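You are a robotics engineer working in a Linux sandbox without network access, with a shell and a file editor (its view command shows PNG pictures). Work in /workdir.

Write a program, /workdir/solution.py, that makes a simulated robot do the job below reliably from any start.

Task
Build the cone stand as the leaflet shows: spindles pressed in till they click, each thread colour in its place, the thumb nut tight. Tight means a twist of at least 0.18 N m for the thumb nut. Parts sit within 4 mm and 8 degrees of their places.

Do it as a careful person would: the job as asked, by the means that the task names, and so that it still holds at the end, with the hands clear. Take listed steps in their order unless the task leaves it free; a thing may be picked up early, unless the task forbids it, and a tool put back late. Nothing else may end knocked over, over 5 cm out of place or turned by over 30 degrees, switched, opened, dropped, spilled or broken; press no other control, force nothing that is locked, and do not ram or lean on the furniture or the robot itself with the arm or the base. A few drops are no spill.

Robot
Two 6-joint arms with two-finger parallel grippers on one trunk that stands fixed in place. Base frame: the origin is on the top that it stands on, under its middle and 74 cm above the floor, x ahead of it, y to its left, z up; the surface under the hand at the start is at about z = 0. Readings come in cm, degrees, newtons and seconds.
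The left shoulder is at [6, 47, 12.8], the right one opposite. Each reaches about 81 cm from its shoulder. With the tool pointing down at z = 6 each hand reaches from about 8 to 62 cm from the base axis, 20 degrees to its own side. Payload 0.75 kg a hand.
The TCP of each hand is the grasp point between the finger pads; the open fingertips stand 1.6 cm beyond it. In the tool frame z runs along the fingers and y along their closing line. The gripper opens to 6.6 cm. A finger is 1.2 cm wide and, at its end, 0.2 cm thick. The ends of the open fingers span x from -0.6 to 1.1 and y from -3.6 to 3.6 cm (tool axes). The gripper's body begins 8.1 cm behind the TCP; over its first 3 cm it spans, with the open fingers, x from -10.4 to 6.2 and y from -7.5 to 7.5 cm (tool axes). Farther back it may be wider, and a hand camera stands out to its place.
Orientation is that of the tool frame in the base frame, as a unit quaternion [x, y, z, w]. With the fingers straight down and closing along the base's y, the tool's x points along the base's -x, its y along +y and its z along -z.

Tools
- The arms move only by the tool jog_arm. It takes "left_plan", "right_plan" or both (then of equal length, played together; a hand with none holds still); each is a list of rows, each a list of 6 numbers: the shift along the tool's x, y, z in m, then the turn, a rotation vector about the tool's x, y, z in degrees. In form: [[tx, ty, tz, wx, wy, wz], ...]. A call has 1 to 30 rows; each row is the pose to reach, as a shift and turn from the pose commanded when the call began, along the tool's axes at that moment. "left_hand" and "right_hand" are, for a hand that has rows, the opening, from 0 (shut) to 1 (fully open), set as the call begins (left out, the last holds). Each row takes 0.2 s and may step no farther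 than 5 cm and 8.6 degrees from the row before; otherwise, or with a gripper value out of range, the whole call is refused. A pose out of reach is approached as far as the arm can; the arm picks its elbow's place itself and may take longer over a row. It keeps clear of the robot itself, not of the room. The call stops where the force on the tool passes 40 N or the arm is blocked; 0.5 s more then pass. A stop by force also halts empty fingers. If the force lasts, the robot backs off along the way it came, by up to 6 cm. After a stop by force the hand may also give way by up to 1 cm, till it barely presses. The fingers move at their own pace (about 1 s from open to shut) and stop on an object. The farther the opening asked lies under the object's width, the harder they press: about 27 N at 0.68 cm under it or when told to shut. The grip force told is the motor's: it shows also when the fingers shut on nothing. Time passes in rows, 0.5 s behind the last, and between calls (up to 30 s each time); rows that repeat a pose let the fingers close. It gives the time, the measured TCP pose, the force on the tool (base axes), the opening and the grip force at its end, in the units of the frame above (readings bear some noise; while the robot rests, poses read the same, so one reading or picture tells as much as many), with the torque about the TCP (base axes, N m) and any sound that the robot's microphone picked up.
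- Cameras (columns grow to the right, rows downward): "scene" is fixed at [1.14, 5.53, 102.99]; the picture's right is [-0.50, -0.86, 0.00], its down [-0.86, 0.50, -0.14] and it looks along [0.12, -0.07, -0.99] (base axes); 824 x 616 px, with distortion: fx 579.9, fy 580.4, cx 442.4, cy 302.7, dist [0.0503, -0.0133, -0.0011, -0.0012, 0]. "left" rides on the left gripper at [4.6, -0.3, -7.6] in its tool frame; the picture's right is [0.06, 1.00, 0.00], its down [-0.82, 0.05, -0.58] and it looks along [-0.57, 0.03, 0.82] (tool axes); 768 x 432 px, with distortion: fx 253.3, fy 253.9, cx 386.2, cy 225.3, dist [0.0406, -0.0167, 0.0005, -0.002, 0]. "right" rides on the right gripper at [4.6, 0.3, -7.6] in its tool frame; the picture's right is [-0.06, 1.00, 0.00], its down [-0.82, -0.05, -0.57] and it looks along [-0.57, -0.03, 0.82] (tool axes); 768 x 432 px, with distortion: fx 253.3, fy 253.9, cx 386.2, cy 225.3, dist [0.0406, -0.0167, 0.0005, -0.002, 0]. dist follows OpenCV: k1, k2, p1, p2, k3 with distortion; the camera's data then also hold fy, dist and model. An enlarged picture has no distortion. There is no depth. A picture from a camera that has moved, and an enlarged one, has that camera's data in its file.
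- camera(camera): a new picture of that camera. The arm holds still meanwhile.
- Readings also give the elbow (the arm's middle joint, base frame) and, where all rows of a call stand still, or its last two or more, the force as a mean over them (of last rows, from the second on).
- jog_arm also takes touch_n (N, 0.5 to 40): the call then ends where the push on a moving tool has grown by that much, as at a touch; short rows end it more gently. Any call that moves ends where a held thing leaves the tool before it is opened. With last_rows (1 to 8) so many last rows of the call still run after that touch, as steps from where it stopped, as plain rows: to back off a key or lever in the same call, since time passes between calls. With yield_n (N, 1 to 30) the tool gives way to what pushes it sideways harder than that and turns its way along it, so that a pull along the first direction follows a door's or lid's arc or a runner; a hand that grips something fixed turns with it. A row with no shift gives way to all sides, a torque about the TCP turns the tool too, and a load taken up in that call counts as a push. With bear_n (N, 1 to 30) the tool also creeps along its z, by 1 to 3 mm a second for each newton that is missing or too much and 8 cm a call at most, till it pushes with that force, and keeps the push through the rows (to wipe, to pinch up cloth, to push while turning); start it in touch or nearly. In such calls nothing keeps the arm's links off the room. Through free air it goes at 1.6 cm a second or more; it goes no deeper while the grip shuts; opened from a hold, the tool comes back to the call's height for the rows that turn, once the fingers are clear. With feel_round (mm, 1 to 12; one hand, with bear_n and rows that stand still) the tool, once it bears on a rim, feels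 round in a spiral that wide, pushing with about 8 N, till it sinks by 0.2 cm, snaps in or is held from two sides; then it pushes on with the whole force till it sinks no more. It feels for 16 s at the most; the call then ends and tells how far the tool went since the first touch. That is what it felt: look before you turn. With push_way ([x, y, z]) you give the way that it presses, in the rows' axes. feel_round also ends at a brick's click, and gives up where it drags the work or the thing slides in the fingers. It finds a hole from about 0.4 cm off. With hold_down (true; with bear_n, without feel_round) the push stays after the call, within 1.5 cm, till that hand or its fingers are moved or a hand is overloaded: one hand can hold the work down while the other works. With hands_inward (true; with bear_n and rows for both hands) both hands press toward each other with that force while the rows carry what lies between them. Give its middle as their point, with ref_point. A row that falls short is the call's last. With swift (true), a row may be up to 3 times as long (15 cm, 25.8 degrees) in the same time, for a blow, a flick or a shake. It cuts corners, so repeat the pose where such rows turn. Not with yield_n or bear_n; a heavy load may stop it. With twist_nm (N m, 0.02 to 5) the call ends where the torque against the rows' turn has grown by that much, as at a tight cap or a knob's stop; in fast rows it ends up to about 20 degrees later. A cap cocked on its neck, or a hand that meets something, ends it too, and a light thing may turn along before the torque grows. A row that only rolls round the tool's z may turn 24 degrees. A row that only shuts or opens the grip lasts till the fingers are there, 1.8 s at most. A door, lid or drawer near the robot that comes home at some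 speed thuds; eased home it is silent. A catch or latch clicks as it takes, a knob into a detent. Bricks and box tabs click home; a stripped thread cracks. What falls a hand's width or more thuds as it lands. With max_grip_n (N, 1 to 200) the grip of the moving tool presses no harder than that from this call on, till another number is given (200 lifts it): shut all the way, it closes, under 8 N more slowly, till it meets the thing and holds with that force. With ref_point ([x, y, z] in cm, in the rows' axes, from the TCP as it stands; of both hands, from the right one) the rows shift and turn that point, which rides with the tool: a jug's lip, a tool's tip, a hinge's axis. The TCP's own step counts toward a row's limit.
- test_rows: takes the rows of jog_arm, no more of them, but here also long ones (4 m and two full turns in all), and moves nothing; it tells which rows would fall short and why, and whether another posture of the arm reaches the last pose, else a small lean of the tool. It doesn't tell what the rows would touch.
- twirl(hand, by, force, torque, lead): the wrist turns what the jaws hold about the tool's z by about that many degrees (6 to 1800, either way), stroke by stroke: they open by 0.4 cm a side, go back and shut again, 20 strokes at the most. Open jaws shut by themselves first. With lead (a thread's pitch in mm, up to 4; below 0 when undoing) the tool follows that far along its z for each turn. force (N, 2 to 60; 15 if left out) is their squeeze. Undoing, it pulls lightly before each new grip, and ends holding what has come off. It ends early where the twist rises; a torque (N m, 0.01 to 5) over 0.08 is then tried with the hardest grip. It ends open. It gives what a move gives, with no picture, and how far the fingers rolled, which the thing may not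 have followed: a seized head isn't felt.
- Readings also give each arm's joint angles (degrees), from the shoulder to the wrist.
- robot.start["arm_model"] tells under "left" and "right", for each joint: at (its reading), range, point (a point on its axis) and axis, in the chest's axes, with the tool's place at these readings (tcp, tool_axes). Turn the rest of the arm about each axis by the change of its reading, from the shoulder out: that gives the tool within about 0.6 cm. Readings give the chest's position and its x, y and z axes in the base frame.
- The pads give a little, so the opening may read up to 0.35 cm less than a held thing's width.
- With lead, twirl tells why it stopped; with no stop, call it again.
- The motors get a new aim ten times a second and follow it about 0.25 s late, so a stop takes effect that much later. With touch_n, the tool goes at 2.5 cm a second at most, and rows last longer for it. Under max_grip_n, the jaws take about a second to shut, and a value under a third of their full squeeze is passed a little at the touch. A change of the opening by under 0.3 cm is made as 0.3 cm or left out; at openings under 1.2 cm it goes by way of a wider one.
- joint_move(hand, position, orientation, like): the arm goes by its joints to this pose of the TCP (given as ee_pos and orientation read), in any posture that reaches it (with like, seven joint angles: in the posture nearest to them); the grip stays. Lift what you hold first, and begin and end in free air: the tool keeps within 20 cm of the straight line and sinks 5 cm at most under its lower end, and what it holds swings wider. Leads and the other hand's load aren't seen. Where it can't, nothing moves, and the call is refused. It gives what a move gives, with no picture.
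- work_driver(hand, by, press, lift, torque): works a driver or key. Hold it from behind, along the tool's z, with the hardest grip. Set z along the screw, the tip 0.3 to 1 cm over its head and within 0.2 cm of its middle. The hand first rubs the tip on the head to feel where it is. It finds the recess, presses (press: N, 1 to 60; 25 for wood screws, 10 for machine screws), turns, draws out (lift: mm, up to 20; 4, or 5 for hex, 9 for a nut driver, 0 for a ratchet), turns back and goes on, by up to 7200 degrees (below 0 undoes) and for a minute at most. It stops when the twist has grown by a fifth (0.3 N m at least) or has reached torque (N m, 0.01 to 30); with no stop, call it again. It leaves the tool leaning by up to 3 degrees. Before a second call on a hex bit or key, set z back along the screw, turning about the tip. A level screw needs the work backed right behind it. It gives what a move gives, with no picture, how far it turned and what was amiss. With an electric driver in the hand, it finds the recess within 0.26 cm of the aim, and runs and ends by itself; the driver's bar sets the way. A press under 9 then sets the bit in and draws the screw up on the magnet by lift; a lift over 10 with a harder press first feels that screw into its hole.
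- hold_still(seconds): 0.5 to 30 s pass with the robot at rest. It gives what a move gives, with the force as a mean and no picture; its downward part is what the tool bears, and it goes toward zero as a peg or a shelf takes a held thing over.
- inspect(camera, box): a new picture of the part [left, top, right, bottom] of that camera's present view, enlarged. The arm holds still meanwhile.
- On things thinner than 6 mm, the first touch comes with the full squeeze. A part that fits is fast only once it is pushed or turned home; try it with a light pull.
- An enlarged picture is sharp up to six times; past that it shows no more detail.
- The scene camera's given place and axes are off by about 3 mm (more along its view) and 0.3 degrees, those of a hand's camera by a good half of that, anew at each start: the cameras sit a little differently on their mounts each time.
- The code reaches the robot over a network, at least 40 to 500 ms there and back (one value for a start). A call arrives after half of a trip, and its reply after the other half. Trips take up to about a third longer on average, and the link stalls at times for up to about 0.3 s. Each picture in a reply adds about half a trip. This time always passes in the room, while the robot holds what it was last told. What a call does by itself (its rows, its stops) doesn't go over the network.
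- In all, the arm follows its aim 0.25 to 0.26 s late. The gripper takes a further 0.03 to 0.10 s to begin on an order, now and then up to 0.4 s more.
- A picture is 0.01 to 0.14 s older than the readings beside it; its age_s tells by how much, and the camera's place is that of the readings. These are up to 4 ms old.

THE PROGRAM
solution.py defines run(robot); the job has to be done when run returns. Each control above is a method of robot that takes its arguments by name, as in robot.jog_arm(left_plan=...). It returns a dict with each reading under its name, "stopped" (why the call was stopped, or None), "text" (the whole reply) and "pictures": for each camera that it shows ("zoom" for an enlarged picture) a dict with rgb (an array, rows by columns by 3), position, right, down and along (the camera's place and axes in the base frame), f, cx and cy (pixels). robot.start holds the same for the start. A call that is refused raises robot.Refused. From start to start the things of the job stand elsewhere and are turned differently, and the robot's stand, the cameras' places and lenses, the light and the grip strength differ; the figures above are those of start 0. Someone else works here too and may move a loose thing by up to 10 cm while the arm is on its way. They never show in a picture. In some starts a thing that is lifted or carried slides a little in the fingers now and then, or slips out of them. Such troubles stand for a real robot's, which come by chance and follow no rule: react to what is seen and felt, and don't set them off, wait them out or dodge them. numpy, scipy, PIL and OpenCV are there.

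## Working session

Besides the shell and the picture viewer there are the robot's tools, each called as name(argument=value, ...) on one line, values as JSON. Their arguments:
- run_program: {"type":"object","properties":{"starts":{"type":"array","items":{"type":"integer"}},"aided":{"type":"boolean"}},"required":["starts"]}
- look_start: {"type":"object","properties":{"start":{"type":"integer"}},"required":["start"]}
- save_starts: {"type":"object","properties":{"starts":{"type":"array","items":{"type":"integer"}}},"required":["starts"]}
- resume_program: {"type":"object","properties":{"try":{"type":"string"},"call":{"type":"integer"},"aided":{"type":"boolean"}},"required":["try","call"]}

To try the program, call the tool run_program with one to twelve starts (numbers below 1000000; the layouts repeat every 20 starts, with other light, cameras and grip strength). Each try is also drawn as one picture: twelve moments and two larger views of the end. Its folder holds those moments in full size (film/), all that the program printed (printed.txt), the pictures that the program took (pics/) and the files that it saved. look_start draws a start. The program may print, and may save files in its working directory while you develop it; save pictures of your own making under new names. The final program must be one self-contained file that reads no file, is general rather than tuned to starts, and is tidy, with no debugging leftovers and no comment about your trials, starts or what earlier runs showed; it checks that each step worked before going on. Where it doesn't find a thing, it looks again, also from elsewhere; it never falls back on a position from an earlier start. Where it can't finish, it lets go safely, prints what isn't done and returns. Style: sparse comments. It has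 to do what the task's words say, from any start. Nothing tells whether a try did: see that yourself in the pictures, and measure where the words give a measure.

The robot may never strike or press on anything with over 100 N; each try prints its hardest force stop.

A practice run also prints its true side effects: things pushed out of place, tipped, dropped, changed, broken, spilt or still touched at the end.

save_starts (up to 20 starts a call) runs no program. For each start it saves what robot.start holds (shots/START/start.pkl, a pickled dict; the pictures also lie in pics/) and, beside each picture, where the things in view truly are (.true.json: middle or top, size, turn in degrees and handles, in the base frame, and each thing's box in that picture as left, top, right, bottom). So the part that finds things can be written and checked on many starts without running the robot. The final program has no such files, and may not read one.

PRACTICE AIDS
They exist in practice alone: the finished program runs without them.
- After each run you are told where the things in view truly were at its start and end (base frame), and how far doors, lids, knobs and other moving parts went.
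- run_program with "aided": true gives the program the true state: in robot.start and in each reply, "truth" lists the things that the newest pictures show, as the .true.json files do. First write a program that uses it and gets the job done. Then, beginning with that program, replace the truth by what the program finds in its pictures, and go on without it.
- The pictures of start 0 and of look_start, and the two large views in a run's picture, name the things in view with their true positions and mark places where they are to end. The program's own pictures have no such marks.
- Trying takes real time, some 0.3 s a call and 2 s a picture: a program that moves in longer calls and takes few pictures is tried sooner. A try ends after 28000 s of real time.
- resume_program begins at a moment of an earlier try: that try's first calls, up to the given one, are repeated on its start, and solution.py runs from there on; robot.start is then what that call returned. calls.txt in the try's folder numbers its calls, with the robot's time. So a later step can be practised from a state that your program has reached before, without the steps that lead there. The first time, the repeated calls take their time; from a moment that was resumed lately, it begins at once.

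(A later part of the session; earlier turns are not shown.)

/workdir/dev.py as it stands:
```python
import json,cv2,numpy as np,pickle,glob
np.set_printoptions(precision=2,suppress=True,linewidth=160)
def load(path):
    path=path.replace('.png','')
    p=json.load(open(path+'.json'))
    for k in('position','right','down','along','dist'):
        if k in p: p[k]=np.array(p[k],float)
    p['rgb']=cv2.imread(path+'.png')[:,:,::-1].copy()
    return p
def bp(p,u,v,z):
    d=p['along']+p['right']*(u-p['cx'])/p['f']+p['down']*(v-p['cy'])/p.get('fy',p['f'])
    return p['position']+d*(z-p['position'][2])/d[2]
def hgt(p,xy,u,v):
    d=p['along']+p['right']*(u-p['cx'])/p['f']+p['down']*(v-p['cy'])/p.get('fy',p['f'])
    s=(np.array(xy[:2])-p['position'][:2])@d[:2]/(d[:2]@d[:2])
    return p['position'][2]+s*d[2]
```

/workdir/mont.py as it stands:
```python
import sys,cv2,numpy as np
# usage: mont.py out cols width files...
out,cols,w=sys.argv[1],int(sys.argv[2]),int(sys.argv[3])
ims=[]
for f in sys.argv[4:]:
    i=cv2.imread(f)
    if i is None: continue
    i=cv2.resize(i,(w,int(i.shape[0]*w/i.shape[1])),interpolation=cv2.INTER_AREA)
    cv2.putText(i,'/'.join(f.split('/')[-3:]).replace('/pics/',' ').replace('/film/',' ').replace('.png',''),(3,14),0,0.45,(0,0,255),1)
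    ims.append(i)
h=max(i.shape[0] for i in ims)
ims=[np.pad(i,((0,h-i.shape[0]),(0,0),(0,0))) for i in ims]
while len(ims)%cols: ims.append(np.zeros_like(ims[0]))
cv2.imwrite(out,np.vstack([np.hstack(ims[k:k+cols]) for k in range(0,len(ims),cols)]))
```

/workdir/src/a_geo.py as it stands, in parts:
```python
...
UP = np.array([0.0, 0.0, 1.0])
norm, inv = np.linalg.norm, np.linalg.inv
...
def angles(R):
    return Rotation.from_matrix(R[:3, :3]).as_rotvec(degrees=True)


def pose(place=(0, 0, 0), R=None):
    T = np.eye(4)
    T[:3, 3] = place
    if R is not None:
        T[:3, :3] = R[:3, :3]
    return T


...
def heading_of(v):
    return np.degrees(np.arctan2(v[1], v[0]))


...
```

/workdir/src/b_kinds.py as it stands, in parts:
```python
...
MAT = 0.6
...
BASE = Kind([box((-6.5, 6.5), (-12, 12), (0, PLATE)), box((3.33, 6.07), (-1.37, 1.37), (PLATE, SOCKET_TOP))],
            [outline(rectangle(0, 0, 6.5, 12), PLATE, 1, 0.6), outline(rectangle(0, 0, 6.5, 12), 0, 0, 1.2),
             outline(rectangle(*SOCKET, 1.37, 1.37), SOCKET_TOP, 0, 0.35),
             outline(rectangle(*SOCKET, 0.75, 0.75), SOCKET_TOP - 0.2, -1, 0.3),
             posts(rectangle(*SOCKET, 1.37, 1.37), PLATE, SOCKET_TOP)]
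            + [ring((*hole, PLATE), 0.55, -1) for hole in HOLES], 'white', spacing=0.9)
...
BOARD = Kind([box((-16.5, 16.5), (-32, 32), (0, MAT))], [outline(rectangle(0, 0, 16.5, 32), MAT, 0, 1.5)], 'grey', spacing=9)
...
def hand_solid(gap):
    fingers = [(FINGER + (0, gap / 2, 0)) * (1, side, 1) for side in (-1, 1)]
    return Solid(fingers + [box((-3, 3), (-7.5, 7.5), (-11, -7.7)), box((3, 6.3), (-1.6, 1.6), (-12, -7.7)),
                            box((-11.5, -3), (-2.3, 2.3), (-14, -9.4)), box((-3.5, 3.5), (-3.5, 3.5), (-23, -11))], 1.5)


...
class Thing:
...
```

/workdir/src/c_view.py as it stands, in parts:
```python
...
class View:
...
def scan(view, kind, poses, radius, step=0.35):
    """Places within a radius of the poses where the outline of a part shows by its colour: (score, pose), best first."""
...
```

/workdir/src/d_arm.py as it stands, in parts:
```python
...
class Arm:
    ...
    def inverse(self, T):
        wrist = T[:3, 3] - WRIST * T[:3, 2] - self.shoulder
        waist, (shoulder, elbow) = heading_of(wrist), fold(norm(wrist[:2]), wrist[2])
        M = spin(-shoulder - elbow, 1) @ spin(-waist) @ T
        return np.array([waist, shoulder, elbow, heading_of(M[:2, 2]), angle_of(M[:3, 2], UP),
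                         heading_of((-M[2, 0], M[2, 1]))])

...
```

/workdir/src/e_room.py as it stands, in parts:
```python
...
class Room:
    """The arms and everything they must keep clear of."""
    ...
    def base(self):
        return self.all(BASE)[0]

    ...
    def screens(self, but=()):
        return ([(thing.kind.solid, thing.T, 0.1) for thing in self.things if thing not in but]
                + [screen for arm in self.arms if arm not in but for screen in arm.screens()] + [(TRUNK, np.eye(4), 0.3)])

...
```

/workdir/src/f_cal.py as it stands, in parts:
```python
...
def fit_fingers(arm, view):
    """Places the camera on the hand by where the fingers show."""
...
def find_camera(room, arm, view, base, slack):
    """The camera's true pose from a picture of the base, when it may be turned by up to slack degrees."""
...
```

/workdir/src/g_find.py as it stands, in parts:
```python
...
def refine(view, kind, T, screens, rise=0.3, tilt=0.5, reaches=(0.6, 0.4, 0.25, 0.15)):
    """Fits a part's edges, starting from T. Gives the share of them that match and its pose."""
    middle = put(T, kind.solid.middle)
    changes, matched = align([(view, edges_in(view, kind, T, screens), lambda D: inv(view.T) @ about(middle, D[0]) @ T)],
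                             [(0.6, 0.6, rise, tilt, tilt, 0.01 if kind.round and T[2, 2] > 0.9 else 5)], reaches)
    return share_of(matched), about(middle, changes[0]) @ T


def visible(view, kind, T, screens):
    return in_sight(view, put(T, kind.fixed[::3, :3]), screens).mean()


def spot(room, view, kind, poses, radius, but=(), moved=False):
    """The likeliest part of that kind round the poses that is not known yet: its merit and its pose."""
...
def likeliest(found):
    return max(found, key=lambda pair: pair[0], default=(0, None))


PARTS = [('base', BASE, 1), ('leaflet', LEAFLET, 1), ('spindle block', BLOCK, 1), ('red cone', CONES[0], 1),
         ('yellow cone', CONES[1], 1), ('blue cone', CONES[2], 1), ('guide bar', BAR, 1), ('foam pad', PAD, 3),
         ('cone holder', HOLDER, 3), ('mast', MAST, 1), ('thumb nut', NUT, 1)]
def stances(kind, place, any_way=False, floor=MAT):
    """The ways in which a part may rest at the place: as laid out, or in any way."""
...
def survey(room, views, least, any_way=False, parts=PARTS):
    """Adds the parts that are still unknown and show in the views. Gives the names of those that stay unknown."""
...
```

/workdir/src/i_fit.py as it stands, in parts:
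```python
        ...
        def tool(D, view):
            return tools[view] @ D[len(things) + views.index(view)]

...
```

View /workdir/runs/026_start263/pics/004_scene.png

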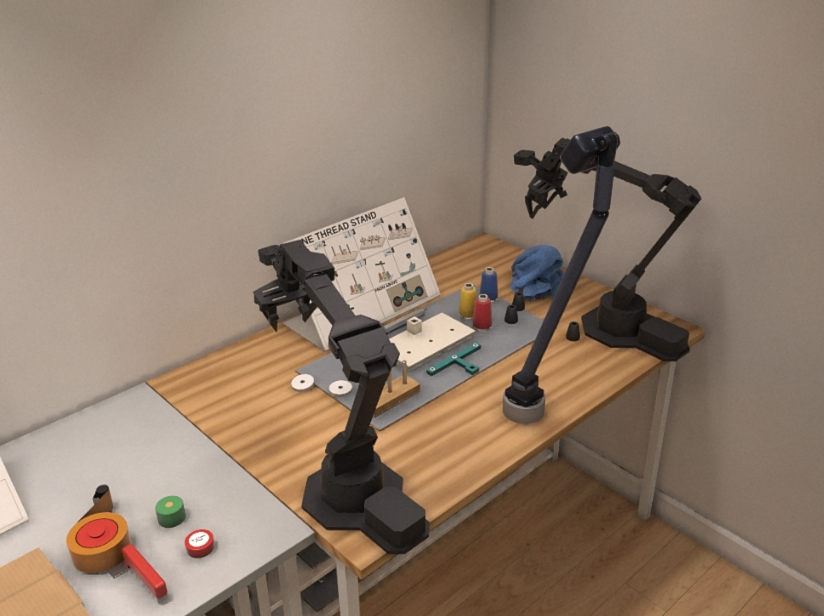

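```bash
cd /workdir; cat lib.py | head -60; cat t54.py | head -50; sed -n 1,60p t25.py; ls shots | tr '\n' ' '
```

```text
import os,glob,json,pickle,time
from dev import load
for _f in sorted(glob.glob(os.environ.get('SRC','/workdir/src')+'/[a-y]_*.py'))+['/workdir/src/dev.py']: exec(compile(open(_f).read(),_f,'exec'))
np.set_printoptions(precision=2,suppress=True,linewidth=170)
def truth(i):
    tr=json.load(open(f'shots/{i}/pics/000_scene.true.json')); return tr if isinstance(tr,list) else tr['things']
def records(p):
    o=[]
    with open(p,'rb') as f:
        while True:
            try: o.append(pickle.load(f))
            except EOFError: return o
from t36 import *
for run,c in [a.split(':') for a in sys.argv[1:]]:
    os.environ['CALL']=c
    for c_,n,name,dropped,old,tr in cases(run):
        if c_!=int(c): continue
        t0=time.time(); room,thing,k=replay(run,c_,n,name)
        print(run[-3:],c,name,'views %d/%d'%(k,n),thing.middle.round(1),thing.T[:3,2].round(2),'old',old[old.index('['):old.index(']')+1],'%.0fs'%(time.time()-t0),flush=True)
        pickle.dump((room.things.index(thing),[t.T for t in room.things]),open('/tmp/re_%s_%s.pkl'%(run[-3:],c),'wb'))
# recorded pictures of a run with the room as it then was
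from t23 import *
import os,re
from dev import load as pic
NAMES={'cone stand base':BASE,'foam pad':PAD,'cone holder':HOLDER,'thread cone':CONES[0],'steel spindle':SPINDLE,'thumb nut':NUT,'square mast':MAST,'thread guide bar':BAR}
def frames(run,want=None):
    d='/workdir/runs/'+run; os.chdir('/workdir'); M=moves(run); cs=sorted(M)
    calls=[int(l.split()[0]) for l in open(d+'/calls.txt') if l.split()[0].isdigit() and l.split()[3] in('camera','inspect')]
    files=sorted((f for f in os.listdir(d+'/pics') if f.endswith('png') and not f.startswith('000')),key=lambda f:int(f.split('_')[0]))
    S=sorted((pickle.load(open(d+'/'+f,'rb'))['calls'],f[6:-4]) for f in os.listdir(d) if f.startswith('state_'))
    for c,f in zip(calls,files):
        if c<S[0][0] or want and not want(c,f): continue
        os.chdir('/workdir'); room=load(run,[t for k,t in S if k<=c][-1]); r=M[max(k for k in cs if k<c)][-1]
        for a in room.arms: a.read(r); a.fix=np.eye(4)
        v=View(pic(d+'/pics/'+f)); arm=None
        if 'scene' in f: v.T=pose(room.scene_shift)@v.T
        else:
            arm=min(room.arms,key=lambda a:norm((a.forward(a.u)@a.told_mount-v.T)[:3,3])); arm.u=arm.inverse(v.T@inv(arm.told_mount))
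            v.T,v.mount,v.hand=arm.tool@arm.mount,arm.mount,hand_solid(round(arm.gap,1))
        nxt=[k for k in cs if k>c]; tr=M[nxt[0]][-1].get('truth',[]) if nxt else []
        os.chdir('/tmp/w'); yield c,f,room,arm,v,tr
0 1 10 100 101 102 103 104 105 106 107 108 109 11 110 111 112 113 114 115 116 117 118 119 12 13 14 15 16 17 18 19 2 3 4 5 6 7 8 9 
```

save_starts(starts=[263])

```text
shots/263: start.pkl, pics/000_scene.true.json, pics/000_right.true.json, pics/000_left.true.json
```

```bash
cd /workdir; grep -n "def load" -A12 dev.py src/dev.py | head -60; cat > t61.py <<'E'
from lib import *
from dev import load as pic
class R: start=pickle.load(open('shots/263/start.pkl','rb'))
d='/workdir/runs/026_start263/pics/'
os.makedirs('/tmp/w',exist_ok=True); os.chdir('/tmp/w')
room=Room(R)
for a in room.arms: a.u=a.home.copy()
v=View(pic(d+'004_scene.png'))
for least in (0.78,):
    merit,T=spot(room,v,BASE,stances(BASE,(26,0)),44); print(merit,T[:3,3],heading_of(T[:3,0]),visible(v,BASE,T,room.screens()))
print(survey(room,[v],0.78,False,PARTS[:1]),room.base.T)
shift=(MAT-room.base.T[2,3])*UP; v.T=pose(shift)@v.T; room.base.T=pose(shift)@room.base.T
survey(room,[v],0.65,parts=PARTS[:2])
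guess=pose(room.base.middle*(1,1,0)); guess=likeliest(scan(v,BOARD,[guess],18,0.8)+[(0.1,guess)])[1]
room.mat=Thing('mat',BOARD,refine(v,BOARD,guess,room.screens(),0.01,0.01,(1.2,0.8,0.5,0.3))[1]); print('mat',room.mat.middle,heading_of(room.mat.T[:3,0]))
print(survey(room,[v],0.8))
for t in room.things: print(t.name,t.middle)
arm=room.arms[0]
for n in (7,9,12,14):
    view=View(pic(d+'%03d_left.png'%n)); arm.u=arm.inverse(view.T@inv(arm.told_mount))
    view.T,view.mount,view.hand=arm.tool@arm.mount,arm.mount,hand_solid(6.6)
    if n==7: fit_fingers(arm,view); view.T,view.mount=arm.tool@arm.mount,arm.mount
    T0=view.T
    for slack in (8,4,12):
        view.T=T0
        T,m=find_camera(room,arm,view,room.base,slack); print(n,slack,m.mean(),m.sum(),(T-T0)[:3,3],angles(T@inv(T0)))
E
python3 t61.py
```

```text
dev.py:3:def load(path):
dev.py-4-    path=path.replace('.png','')
dev.py-5-    p=json.load(open(path+'.json'))
dev.py-6-    for k in('position','right','down','along','dist'):
dev.py-7-        if k in p: p[k]=np.array(p[k],float)
dev.py-8-    p['rgb']=cv2.imread(path+'.png')[:,:,::-1].copy()
dev.py-9-    return p
dev.py-10-def bp(p,u,v,z):
dev.py-11-    d=p['along']+p['right']*(u-p['cx'])/p['f']+p['down']*(v-p['cy'])/p.get('fy',p['f'])
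dev.py-12-    return p['position']+d*(z-p['position'][2])/d[2]
dev.py-13-def hgt(p,xy,u,v):
dev.py-14-    d=p['along']+p['right']*(u-p['cx'])/p['f']+p['down']*(v-p['cy'])/p.get('fy',p['f'])
dev.py-15-    s=(np.array(xy[:2])-p['position'][:2])@d[:2]/(d[:2]@d[:2])
0.8722407358912795 [34.15  0.23  0.45] -0.4039401935360256 0.8598130841121495
[] [[ 1.    0.01  0.   34.15]
 [-0.01  1.   -0.    0.23]
 [-0.    0.    1.    0.45]
 [ 0.    0.    0.    1.  ]]
mat [31.87  0.31  0.3 ] -0.3253187936728421
['spindle block', 'red cone', 'yellow cone', 'blue cone', 'foam pad', 'cone holder', 'mast', 'thumb nut']
base [34.15  0.23  3.3 ]
leaflet [58.57 -0.24 12.86]
guide bar [20.48 -0.    1.13]
foam pad [42.61 33.78  0.86]
cone holder [ 10.1  -30.91   2.24]
7 8 0.4641350210970464 110 [ 2.34 -0.51  2.24] [ 3.69 11.44  3.59]
7 4 0.5083333333333333 122 [ 1.86 -0.76  3.74] [ 5.17 10.46  3.76]
7 12 0.47058823529411764 112 [ 2.55 -0.14  1.99] [ 2.81 11.9   3.49]
9 8 0.6796116504854369 140 [4.58 1.08 3.16] [-0.26 17.    3.03]
9 4 0.8380952380952381 176 [-2.63  1.72 -0.03] [-1.9  -1.04  2.53]
9 12 0.8380952380952381 176 [-2.62  1.72 -0.04] [-1.9  -1.03  2.52]
12 8 0.9023255813953488 194 [-2.3   2.26  0.25] [-1.03 -0.03  2.98]
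12 4 0.9069767441860465 195 [-2.3   2.26  0.25] [-1.03 -0.02  2.98]
12 12 0.8976744186046511 193 [-2.29  2.26  0.25] [-1.03 -0.01  2.98]
14 8 0.9442231075697212 237 [-2.48  2.06  0.41] [-1.8  -0.21  2.49]
14 4 0.9442231075697212 237 [-2.49  2.07  0.41] [-1.81 -0.22  2.49]
14 12 0.9442231075697212 237 [-2.49  2.07  0.41] [-1.81 -0.22  2.49]
```

```bash
cd /workdir; grep -h '^cal ' runs/02[345]_start*/notes.txt | python3 -c "
import sys,re,numpy as np
r=[]
for l in sys.stdin:
    p=l.split(); v=[float(x) for x in re.findall(r'-?\d+\.?\d*',l)]
    r.append(v)
r=np.array([x for x in r if len(x)==10]); print(len(r)); print(np.sort(r[:,2])[:40]); print(np.percentile(r[:,2],[10,50,90])); print(np.sort(np.linalg.norm(r[:,4:7],axis=1))[-10:], np.sort(np.linalg.norm(r[:,7:],axis=1))[-10:])
"; for d in runs/02[345]_start*; do echo -n "$(grep -c '^cal left' $d/notes.txt)/$(grep -c '^cal right' $d/notes.txt) "; done; echo; grep -h '^offsets' runs/02[345]_start*/notes.txt | head -70
```

```text
301
[0.73 0.74 0.77 0.79 0.79 0.8  0.8  0.8  0.81 0.81 0.81 0.81 0.81 0.81
 0.81 0.81 0.82 0.82 0.82 0.82 0.82 0.82 0.82 0.82 0.82 0.82 0.82 0.82
 0.83 0.83 0.83 0.83 0.83 0.83 0.83 0.83 0.83 0.83 0.83 0.83]
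[0.83 0.87 0.94]
[1.56888495 1.63768129 1.69793993 1.75011428 1.78737237 1.82980873
 2.03118192 2.21113093 2.22685877 3.04318912] [5.75465898 5.79742184 6.2859685  6.70531878 6.79651381 7.07746424
 7.61593724 7.74437215 8.3487544  8.4283213 ]
4/3 4/4 4/4 4/3 4/4 3/4 4/3 5/3 4/4 5/5 4/3 5/5 4/3 5/5 5/5 5/5 4/3 4/3 5/5 5/5 5/5 5/5 4/3 5/5 4/3 5/5 5/5 5/5 4/3 4/4 4/4 4/3 4/4 4/3 4/3 4/5 
offsets left [-0.78  0.13  0.3   4.67  0.72 -0.31] [-0.19 -1.08  0.23]
offsets right [-0.55  0.54 -1.08  2.13  1.2   1.02] [ 0.3  -0.95  0.09]
offsets left [-1.06  0.38 -0.66  1.43  2.67  0.09] [1.63 0.87 0.26]
offsets right [ 1.05  0.74 -0.98 -3.48 -2.51 -4.2 ] [-0.74  0.47  0.14]
offsets left [-0.38  0.27 -1.02 -0.27 -0.21 -1.64] [0.6  0.72 0.09]
offsets right [ 0.08  1.17 -1.43 -1.36  0.25  0.01] [ 0.2  -0.11  0.18]
offsets left [ 0.93 -0.12  0.27 -1.51 -1.15 -1.8 ] [-0.02  0.33  0.35]
offsets right [-1.53  0.47 -1.41  4.83  1.58  1.89] [ 0.76 -0.5   0.1 ]
offsets left [-0.09 -0.08 -0.59 -1.72 -0.57  5.29] [0.66 1.49 0.17]
offsets right [ 0.3   0.73 -1.22 -0.55  1.14  2.46] [0.67 0.56 0.14]
offsets left [ 1.33  0.01 -0.99 -3.59  2.42  0.11] [-1.19  1.18  0.12]
offsets right [ 0.09  0.63 -1.3   0.05 -1.95  1.66] [-2.85  0.39  0.09]
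offsets left [ 0.42 -0.23 -0.16 -0.98 -0.7  -1.5 ] [-0.2   0.07  0.21]
offsets right [ 0.68  1.14 -1.71 -2.19  4.82  2.61] [ 1.35 -0.45  0.15]
offsets left [ 1.08  0.27 -0.56 -3.72 -0.87  3.11] [0.12 0.01 0.32]
offsets right [ 0.62  0.93 -2.08 -0.42  0.24  3.84] [ 0.51 -1.09  0.09]
offsets left [-0.78  0.4  -0.91  2.21  1.86  2.13] [0.37 0.62 0.11]
offsets right [ 0.91  0.63 -0.87 -0.7  -1.66  2.28] [-0.02  0.01  0.17]
offsets left [ 0.89 -0.48  0.38 -1.94  0.33  1.01] [ 0.24 -0.26  0.06]
offsets right [-0.34 -0.16 -0.65  2.11 -0.7  -0.21] [-0.13 -0.85  0.15]
offsets left [ 0.62  0.06 -0.03 -1.97  0.9   3.41] [ 0.07 -0.03  0.29]
offsets right [-0.38  0.65 -1.25  1.3   2.4   0.66] [ 0.27 -0.61  0.13]
offsets left [ 0.71  0.01  0.15 -2.28  0.32  2.86] [0.31 0.17 0.41]
offsets right [-0.23  0.1  -0.73  2.91  2.67  5.78] [ 1.3  -0.85  0.29]
offsets left [ 0.46  0.45 -0.91 -1.95  1.76  1.66] [-0.25  0.27  0.33]
offsets right [ 1.12  0.9  -0.83 -2.86  1.18  1.18] [-0.19 -0.33  0.2 ]
offsets left [-0.64  0.49 -0.34  2.96  2.15 -0.21] [0.51 0.11 0.43]
offsets right [ 0.32  0.95 -1.43  1.01 -0.8  -1.48] [-0.3  -0.32  0.19]
offsets left [-0.06  0.21  0.24  0.36 -2.13 -3.31] [-1.5  -0.26  0.44]
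offsets right [ 1.12  0.36 -0.11 -3.97 -2.82  2.14] [-1.85  0.03  0.35]
offsets left [-0.47  0.18 -0.22  1.47  3.26 -0.19] [0.22 0.56 0.19]
offsets right [-0.53 -0.07 -0.41  3.81  1.66 -1.37] [ 0.34 -0.07  0.32]
offsets left [-0.18  0.44 -1.24 -3.   -3.65 -2.91] [-1.45  1.77  0.19]
offsets right [ 0.28  0.86 -1.34  0.58  2.77 -0.86] [ 0.47 -0.14  0.15]
offsets left [ 0.4  -0.25  0.3  -1.44 -1.04 -1.79] [-0.75 -0.23  0.3 ]
offsets right [-1.    0.37 -1.26  4.86  1.4   2.62] [-0.09 -1.36  0.11]
offsets left [ 0.4  -0.2   0.25 -1.09 -0.97 -0.63] [-0.38  0.1   0.31]
offsets right [-0.74  0.19 -0.04  1.86 -1.42  2.07] [-0.61 -0.21  0.28]
offsets left [-0.92  0.49 -0.55  3.43 -1.16  0.9 ] [-0.17 -0.2   0.24]
offsets right [ 1.17  0.26 -0.07 -3.59  1.18 -1.73] [0.74 0.23 0.27]
offsets left [-0.8   0.5  -0.23  0.71  3.26  3.25] [0.64 0.73 0.42]
offsets right [ 0.53  0.43 -0.3  -2.84 -0.3  -3.62] [-1.45  0.68  0.39]
offsets left [ 0.83 -0.59  0.45 -1.86  0.2   1.13] [ 0.2  -0.59  0.03]
offsets right [-0.64 -0.17 -0.61  1.99 -0.74 -0.45] [-0.42 -1.03  0.2 ]
offsets left [ 0.81  0.14 -0.13 -1.98  0.81  3.37] [ 1.28 -0.65  0.31]
offsets right [-0.75  0.67 -1.22  1.19  2.33  0.12] [ 1.35 -1.27  0.11]
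offsets left [ 0.63 -0.12  0.06 -2.25  0.41  2.59] [0.44 0.17 0.31]
offsets right [-0.14  0.26 -0.53  3.02  2.47  5.46] [ 1.41 -0.84  0.54]
offsets left [ 0.49  0.39 -0.79 -1.94  1.7   1.67] [-0.27  0.23  0.33]
offsets right [ 1.02  0.79 -0.71 -2.87  1.13  1.04] [-0.25 -0.26  0.19]
offsets left [-0.41  0.25 -0.29  1.42  3.25 -0.12] [0.16 0.59 0.21]
offsets right [-0.51  0.01 -0.45  3.82  1.61 -1.36] [ 0.32 -0.12  0.36]
offsets left [-0.91  0.55 -0.55  3.44 -1.23  0.92] [-0.19 -0.2   0.28]
offsets right [ 1.13  0.27 -0.09 -3.6   1.18 -1.77] [0.69 0.23 0.25]
offsets left [-0.82  0.51 -0.26  0.72  3.28  3.24] [0.63 0.73 0.4 ]
offsets right [ 0.6   0.45 -0.24 -2.83 -0.41 -3.53] [-1.39  0.64  0.43]
offsets left [-0.99  0.12  0.19  4.59  0.79 -0.04] [ 0.15 -0.43  0.16]
offsets right [-0.94  0.49 -0.97  2.1   1.18  0.95] [ 0.32 -0.29  0.1 ]
offsets left [-0.91  0.66 -0.96  1.4   2.92  0.35] [ 0.98 -0.    0.27]
offsets right [ 1.45  0.79 -1.2  -3.44 -2.41 -4.2 ] [-0.91 -0.62  0.13]
offsets left [-0.44  0.22 -0.78 -0.28 -0.26 -1.8 ] [-0.16 -0.01  0.23]
offsets right [ 0.24  0.95 -1.04 -1.31  0.27  0.13] [-0.56 -0.63  0.22]
offsets left [ 0.14  0.   -0.71 -1.65 -0.62  5.14] [-0.58  1.53  0.11]
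offsets right [ 0.54  0.58 -1.12 -0.4   1.17  2.21] [0.18 0.47 0.09]
offsets left [ 0.53  0.   -0.35 -3.6   1.22 -0.55] [1.06 1.01 0.24]
offsets right [ 0.38  0.79 -1.5  -0.1  -1.79  2.06] [-0.71 -0.35  0.15]
offsets left [ 0.03 -0.18 -0.36 -1.07 -0.59 -1.82] [-0.7   0.41  0.19]
offsets right [ 0.68  0.75 -1.2  -2.19  4.58  2.85] [ 0.68 -0.1   0.12]
offsets left [ 0.99  0.04 -0.5  -3.87 -0.79  3.36] [-0.19  0.31  0.21]
offsets right [ 0.57  0.85 -1.85 -0.54  0.22  4.17] [-0.08 -0.67  0.15]
```

```bash
cd /workdir; grep -v -E '^[0-9]+ [0-9.]+ s (jog_arm|camera|inspect)$' runs/026_start262/calls.txt | cut -c1-260; for s in 261 264 267 268 270 272 275 277 278 279; do echo == $s;  grep -v -E '^[0-9]+ [0-9.]+ s (jog_arm|camera|inspect)$' runs/026_start$s/calls.txt | grep -v 'torque grew' | cut -c1-160; done
```

```text
== 261
== 264
== 267
== 268
== 270
== 272
== 275
== 277
== 278
== 279
```

View /workdir/runs/026_start262/film.png

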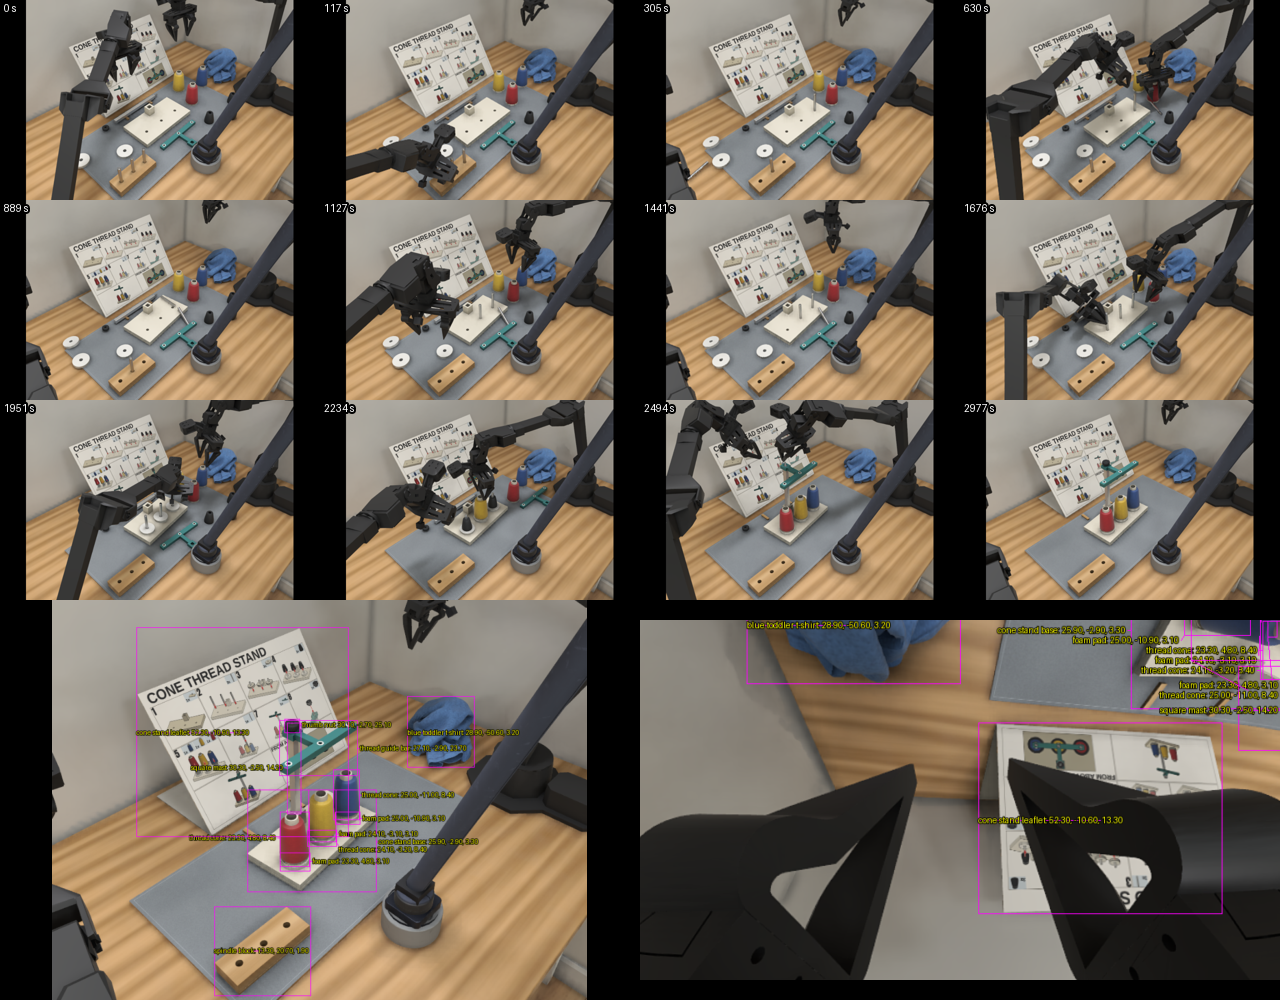

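```bash
cd /workdir; ls runs/026_start262 runs/026_start262/film; ls runs/026_start262/pics | grep png | wc -l; python3 - <<'E'
import os
d='runs/026_start262'
calls=[l.split() for l in open(d+'/calls.txt')]
pc=[(int(c[0]),float(c[1]),c[3]) for c in calls if c[3] in('camera','inspect')]
files=sorted((f for f in os.listdir(d+'/pics') if f.endswith('png') and not f.startswith('000')),key=lambda f:int(f.split('_')[0]))
print(len(pc),len(files))
print(' '.join('%s@%d(%ds)'%(f[:-4],c[0],c[1]) for c,f in zip(pc,files) if c[1]<1750))
E
```

```text
runs/026_start262:
calls.txt
film
film.png
pics
printed.txt
solution.py

runs/026_start262/film:
00_0s.png
01_117s.png
02_305s.png
03_630s.png
04_889s.png
05_1127s.png
06_1441s.png
07_1676s.png
08_1951s.png
09_2234s.png
10_2494s.png
11_2977s.png
281
278 278
004_scene@3(7s) 007_left@5(18s) 009_left@7(22s) 012_left@9(26s) 014_left@11(29s) 018_right@14(38s) 021_right@16(42s) 023_right@18(45s) 028_left@21(59s) 031_left@23(65s) 034_left@25(70s) 038_right@28(78s) 041_right@30(85s) 044_right@32(92s) 046_scene@34(102s) 049_zoom@36(111s) 062_scene@47(130s) 065_left@49(146s) 068_left@51(155s) 070_left@53(163s) 074_left@55(174s) 078_right@58(187s) 081_right@60(197s) 084_right@62(207s) 086_right@64(217s) 089_scene@66(226s) 091_zoom@68(234s) 103_zoom@78(258s) 104_left@79(259s) 113_zoom@87(273s) 114_left@88(273s) 120_zoom@93(285s) 121_left@94(286s) 128_scene@100(306s) 130_zoom@102(313s) 131_right@103(314s) 134_scene@106(322s) 137_right@108(340s) 139_right@110(349s) 142_right@112(359s) 144_right@114(369s) 148_left@117(383s) 150_left@119(393s) 153_left@121(403s) 155_left@123(417s) 158_scene@125(426s) 160_zoom@127(433s) 173_zoom@139(463s) 174_left@140(464s) 189_scene@154(498s) 193_zoom@158(513s) 194_right@159(514s) 196_scene@161(522s) 198_right@163(539s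) 200_right@165(550s) 203_right@167(562s) 205_right@169(573s) 209_left@172(587s) 210_scene@173(594s) 213_zoom@175(630s) 231_scene@192(669s) 235_zoom@196(686s) 246_zoom@206(712s) 247_right@207(713s) 249_zoom@209(716s) 251_zoom@211(720s) 252_right@212(720s) 257_scene@217(739s) 270_scene@230(764s) 272_zoom@232(767s) 274_zoom@234(772s) 275_right@235(774s) 285_scene@245(798s) 287_zoom@247(803s) 296_zoom@256(829s) 297_right@257(830s) 299_zoom@259(838s) 300_right@260(838s) 319_left@278(868s) 320_right@279(868s) 322_zoom@281(871s) 323_zoom@282(872s) 324_right@283(872s) 329_scene@288(888s) 331_right@290(906s) 333_right@292(916s) 335_right@294(927s) 336_scene@295(932s) 338_zoom@297(940s) 339_scene@298(942s) 340_scene@299(945s) 342_zoom@301(954s) 353_left@312(983s) 354_right@313(984s) 363_left@322(995s) 365_right@323(996s) 373_left@331(1008s) 374_right@332(1008s) 375_scene@333(1009s) 377_zoom@335(1016s) 386_zoom@344(1040s) 387_left@345(1041s) 408_zoom@365(1067s) 410_zoom@367(1072s) 411_left@368(1072s) 427_zoom@384(1095s) 428_left@385(1096s) 437_zoom@394(1109s) 438_left@395(1110s) 439_scene@396(1111s) 441_zoom@398(1116s) 443_zoom@400(1124s) 444_scene@401(1127s) 445_scene@402(1130s) 447_zoom@404(1135s) 449_zoom@406(1139s) 460_scene@417(1162s) 462_zoom@419(1168s) 464_zoom@421(1177s) 465_left@422(1179s) 467_scene@424(1190s) 469_left@426(1206s) 471_left@428(1214s) 473_left@430(1223s) 475_left@432(1233s) 478_right@435(1246s) 481_right@437(1254s) 483_right@439(1265s) 485_right@441(1275s) 487_scene@443(1283s) 490_zoom@446(1295s) 500_scene@456(1315s) 502_zoom@458(1323s) 503_left@459(1325s) 505_zoom@461(1339s) 508_zoom@464(1352s) 509_left@465(1355s) 511_scene@467(1367s) 513_left@469(1386s) 515_left@471(1396s) 517_left@473(1406s) 519_left@475(1417s) 522_right@478(1431s) 525_right@480(1441s) 527_right@482(1452s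) 529_right@484(1462s) 531_scene@486(1471s) 534_zoom@489(1513s) 536_zoom@491(1518s) 541_zoom@496(1543s) 544_zoom@498(1549s) 567_scene@521(1591s) 570_zoom@524(1604s) 579_zoom@533(1632s) 580_left@534(1633s) 602_zoom@556(1662s) 604_zoom@558(1666s) 605_left@559(1667s) 620_zoom@573(1685s) 621_left@574(1686s) 627_zoom@580(1697s) 628_left@581(1697s) 634_zoom@587(1709s) 635_left@588(1709s) 641_zoom@594(1720s) 642_left@595(1721s) 646_zoom@599(1732s) 647_left@600(1732s) 648_scene@601(1733s)
```

```bash
cd /workdir/runs/026_start262/pics; python3 ../../../mont.py /tmp/c.png 5 384 049_zoom.png 091_zoom.png 121_left.png 130_zoom.png 160_zoom.png 173_zoom.png 174_left.png 193_zoom.png 213_zoom.png 235_zoom.png 246_zoom.png 249_zoom.png 272_zoom.png 287_zoom.png 296_zoom.png 299_zoom.png 319_left.png 322_zoom.png 338_zoom.png 342_zoom.png 377_zoom.png 386_zoom.png 408_zoom.png 438_left.png 441_zoom.png 447_zoom.png 449_zoom.png 462_zoom.png 490_zoom.png 502_zoom.png 505_zoom.png 534_zoom.png 544_zoom.png 570_zoom.png 602_zoom.png
```

```text
(no output)
```

View /tmp/c.png

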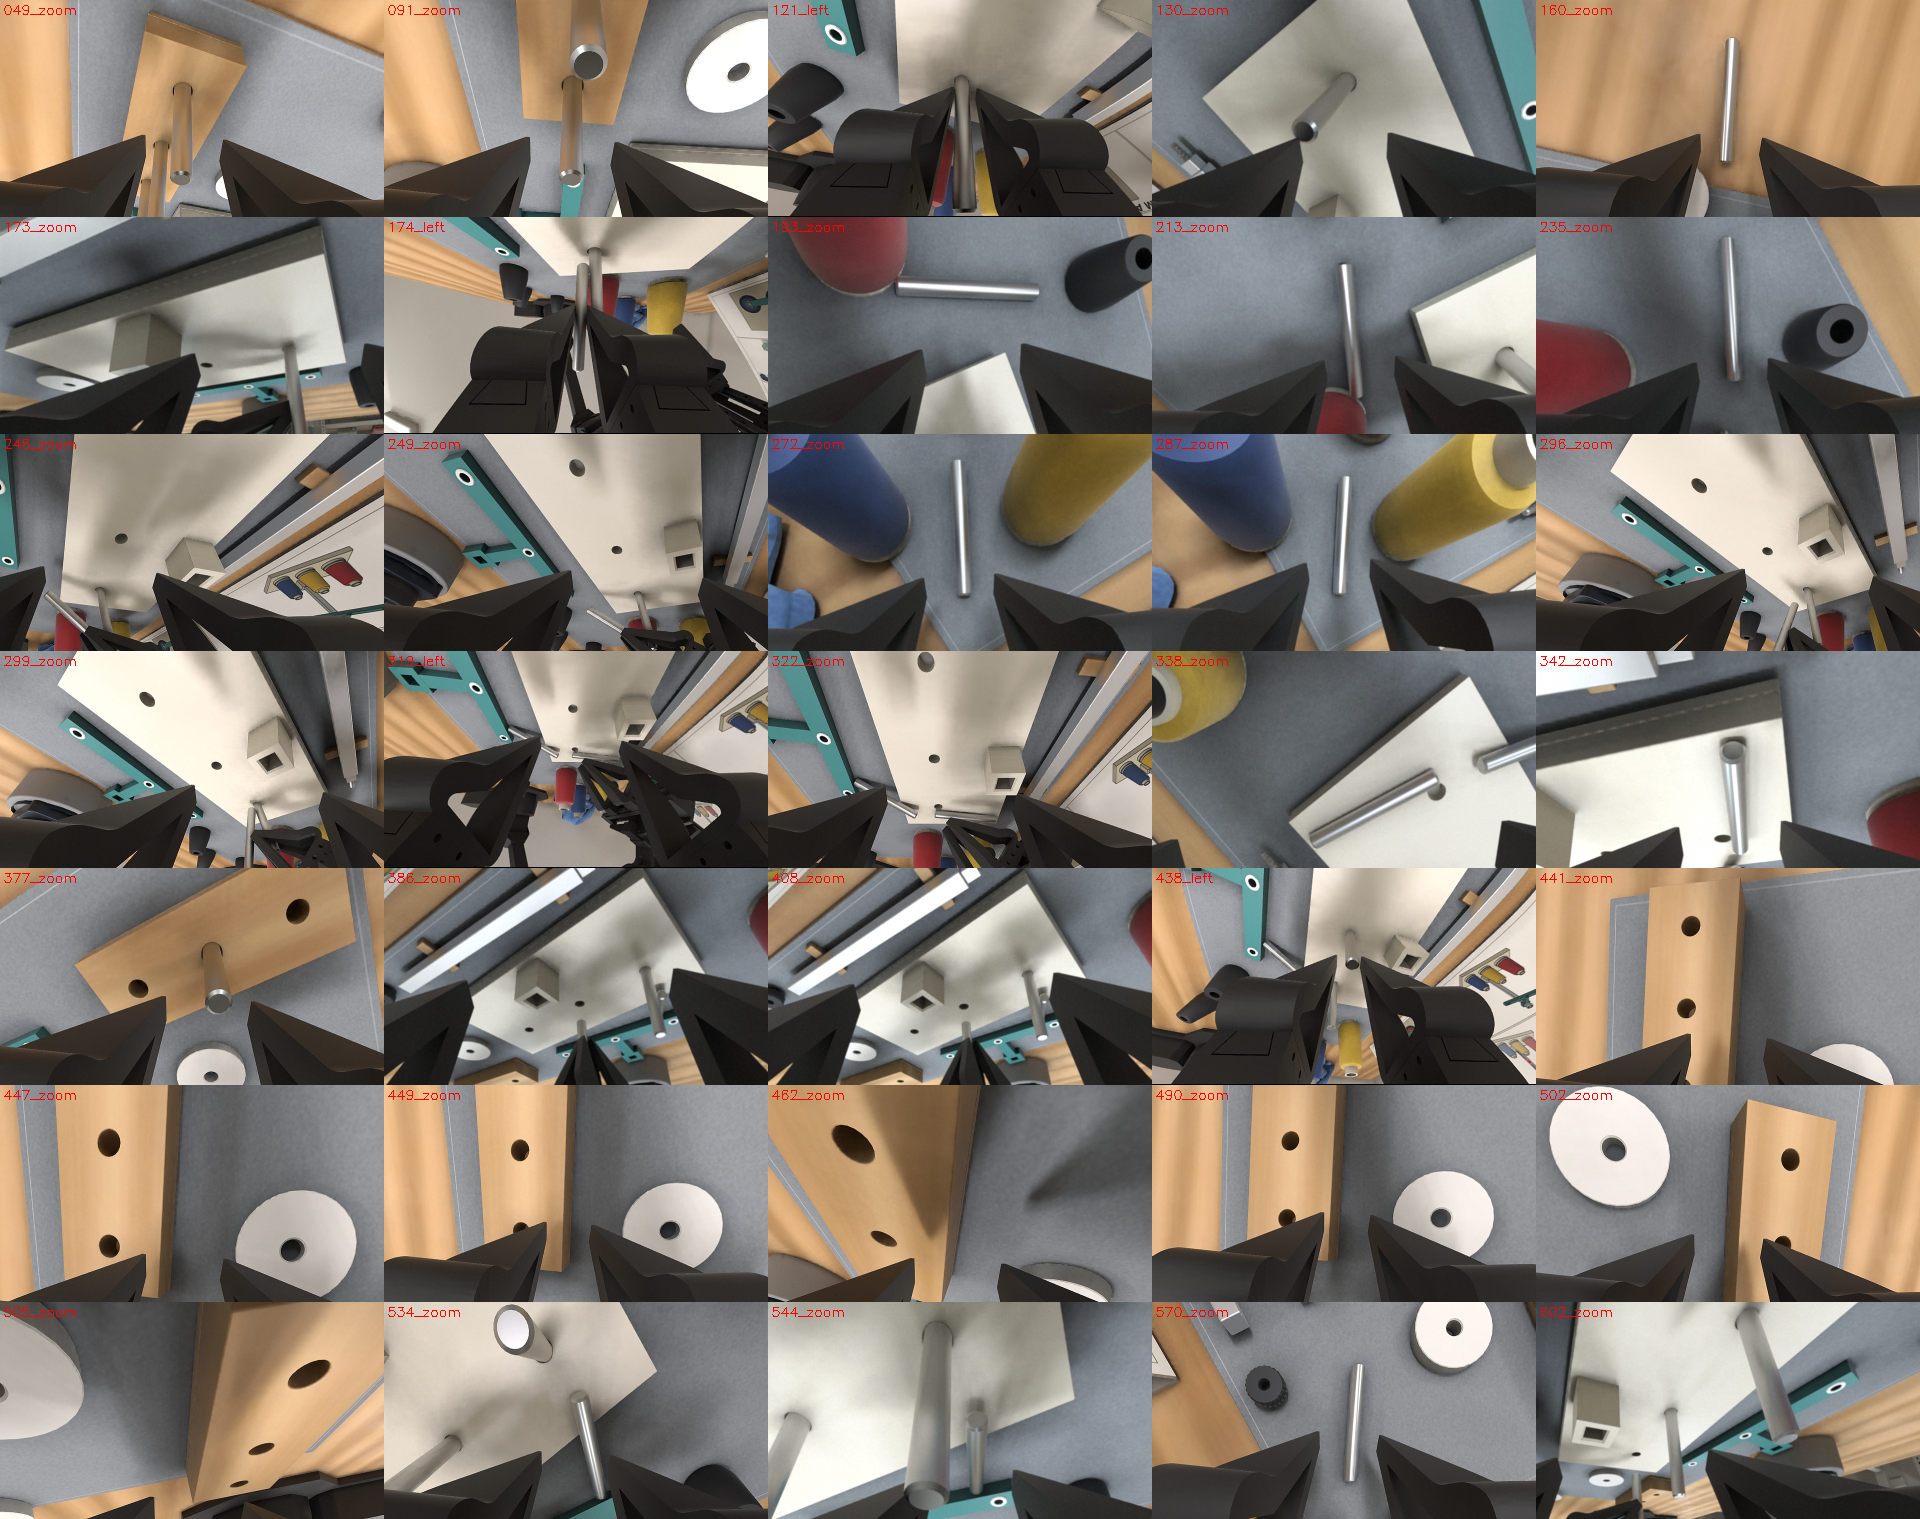

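```bash
cd /workdir/runs/026_start262/pics; python3 ../../../mont.py /tmp/c.png 3 640 103_zoom.png 104_left.png 113_zoom.png 114_left.png 120_zoom.png 121_left.png 130_zoom.png 131_right.png 137_right.png 062_scene.png 134_scene.png 065_left.png; sed -n 78,104p ../calls.txt | tr '\n' ';'
```

```text
78 258.6 s inspect;79 259.1 s camera;80 265.1 s jog_arm;81 266.4 s jog_arm;82 267.7 s jog_arm;83 268.9 s jog_arm;84 270.2 s jog_arm;85 271.4 s jog_arm;86 272.8 s jog_arm;87 273.2 s inspect;88 273.8 s camera;89 279.6 s jog_arm;90 281.1 s jog_arm;91 282.9 s jog_arm;92 285.2 s jog_arm;93 285.5 s inspect;94 286.1 s camera;95 287.8 s jog_arm;96 290.9 s jog_arm;97 297.7 s jog_arm;98 304.6 s jog_arm;99 306.1 s jog_arm;100 306.4 s camera;101 313.4 s jog_arm;102 313.8 s inspect;103 314.9 s camera;104 317.9 s jog_arm;
```

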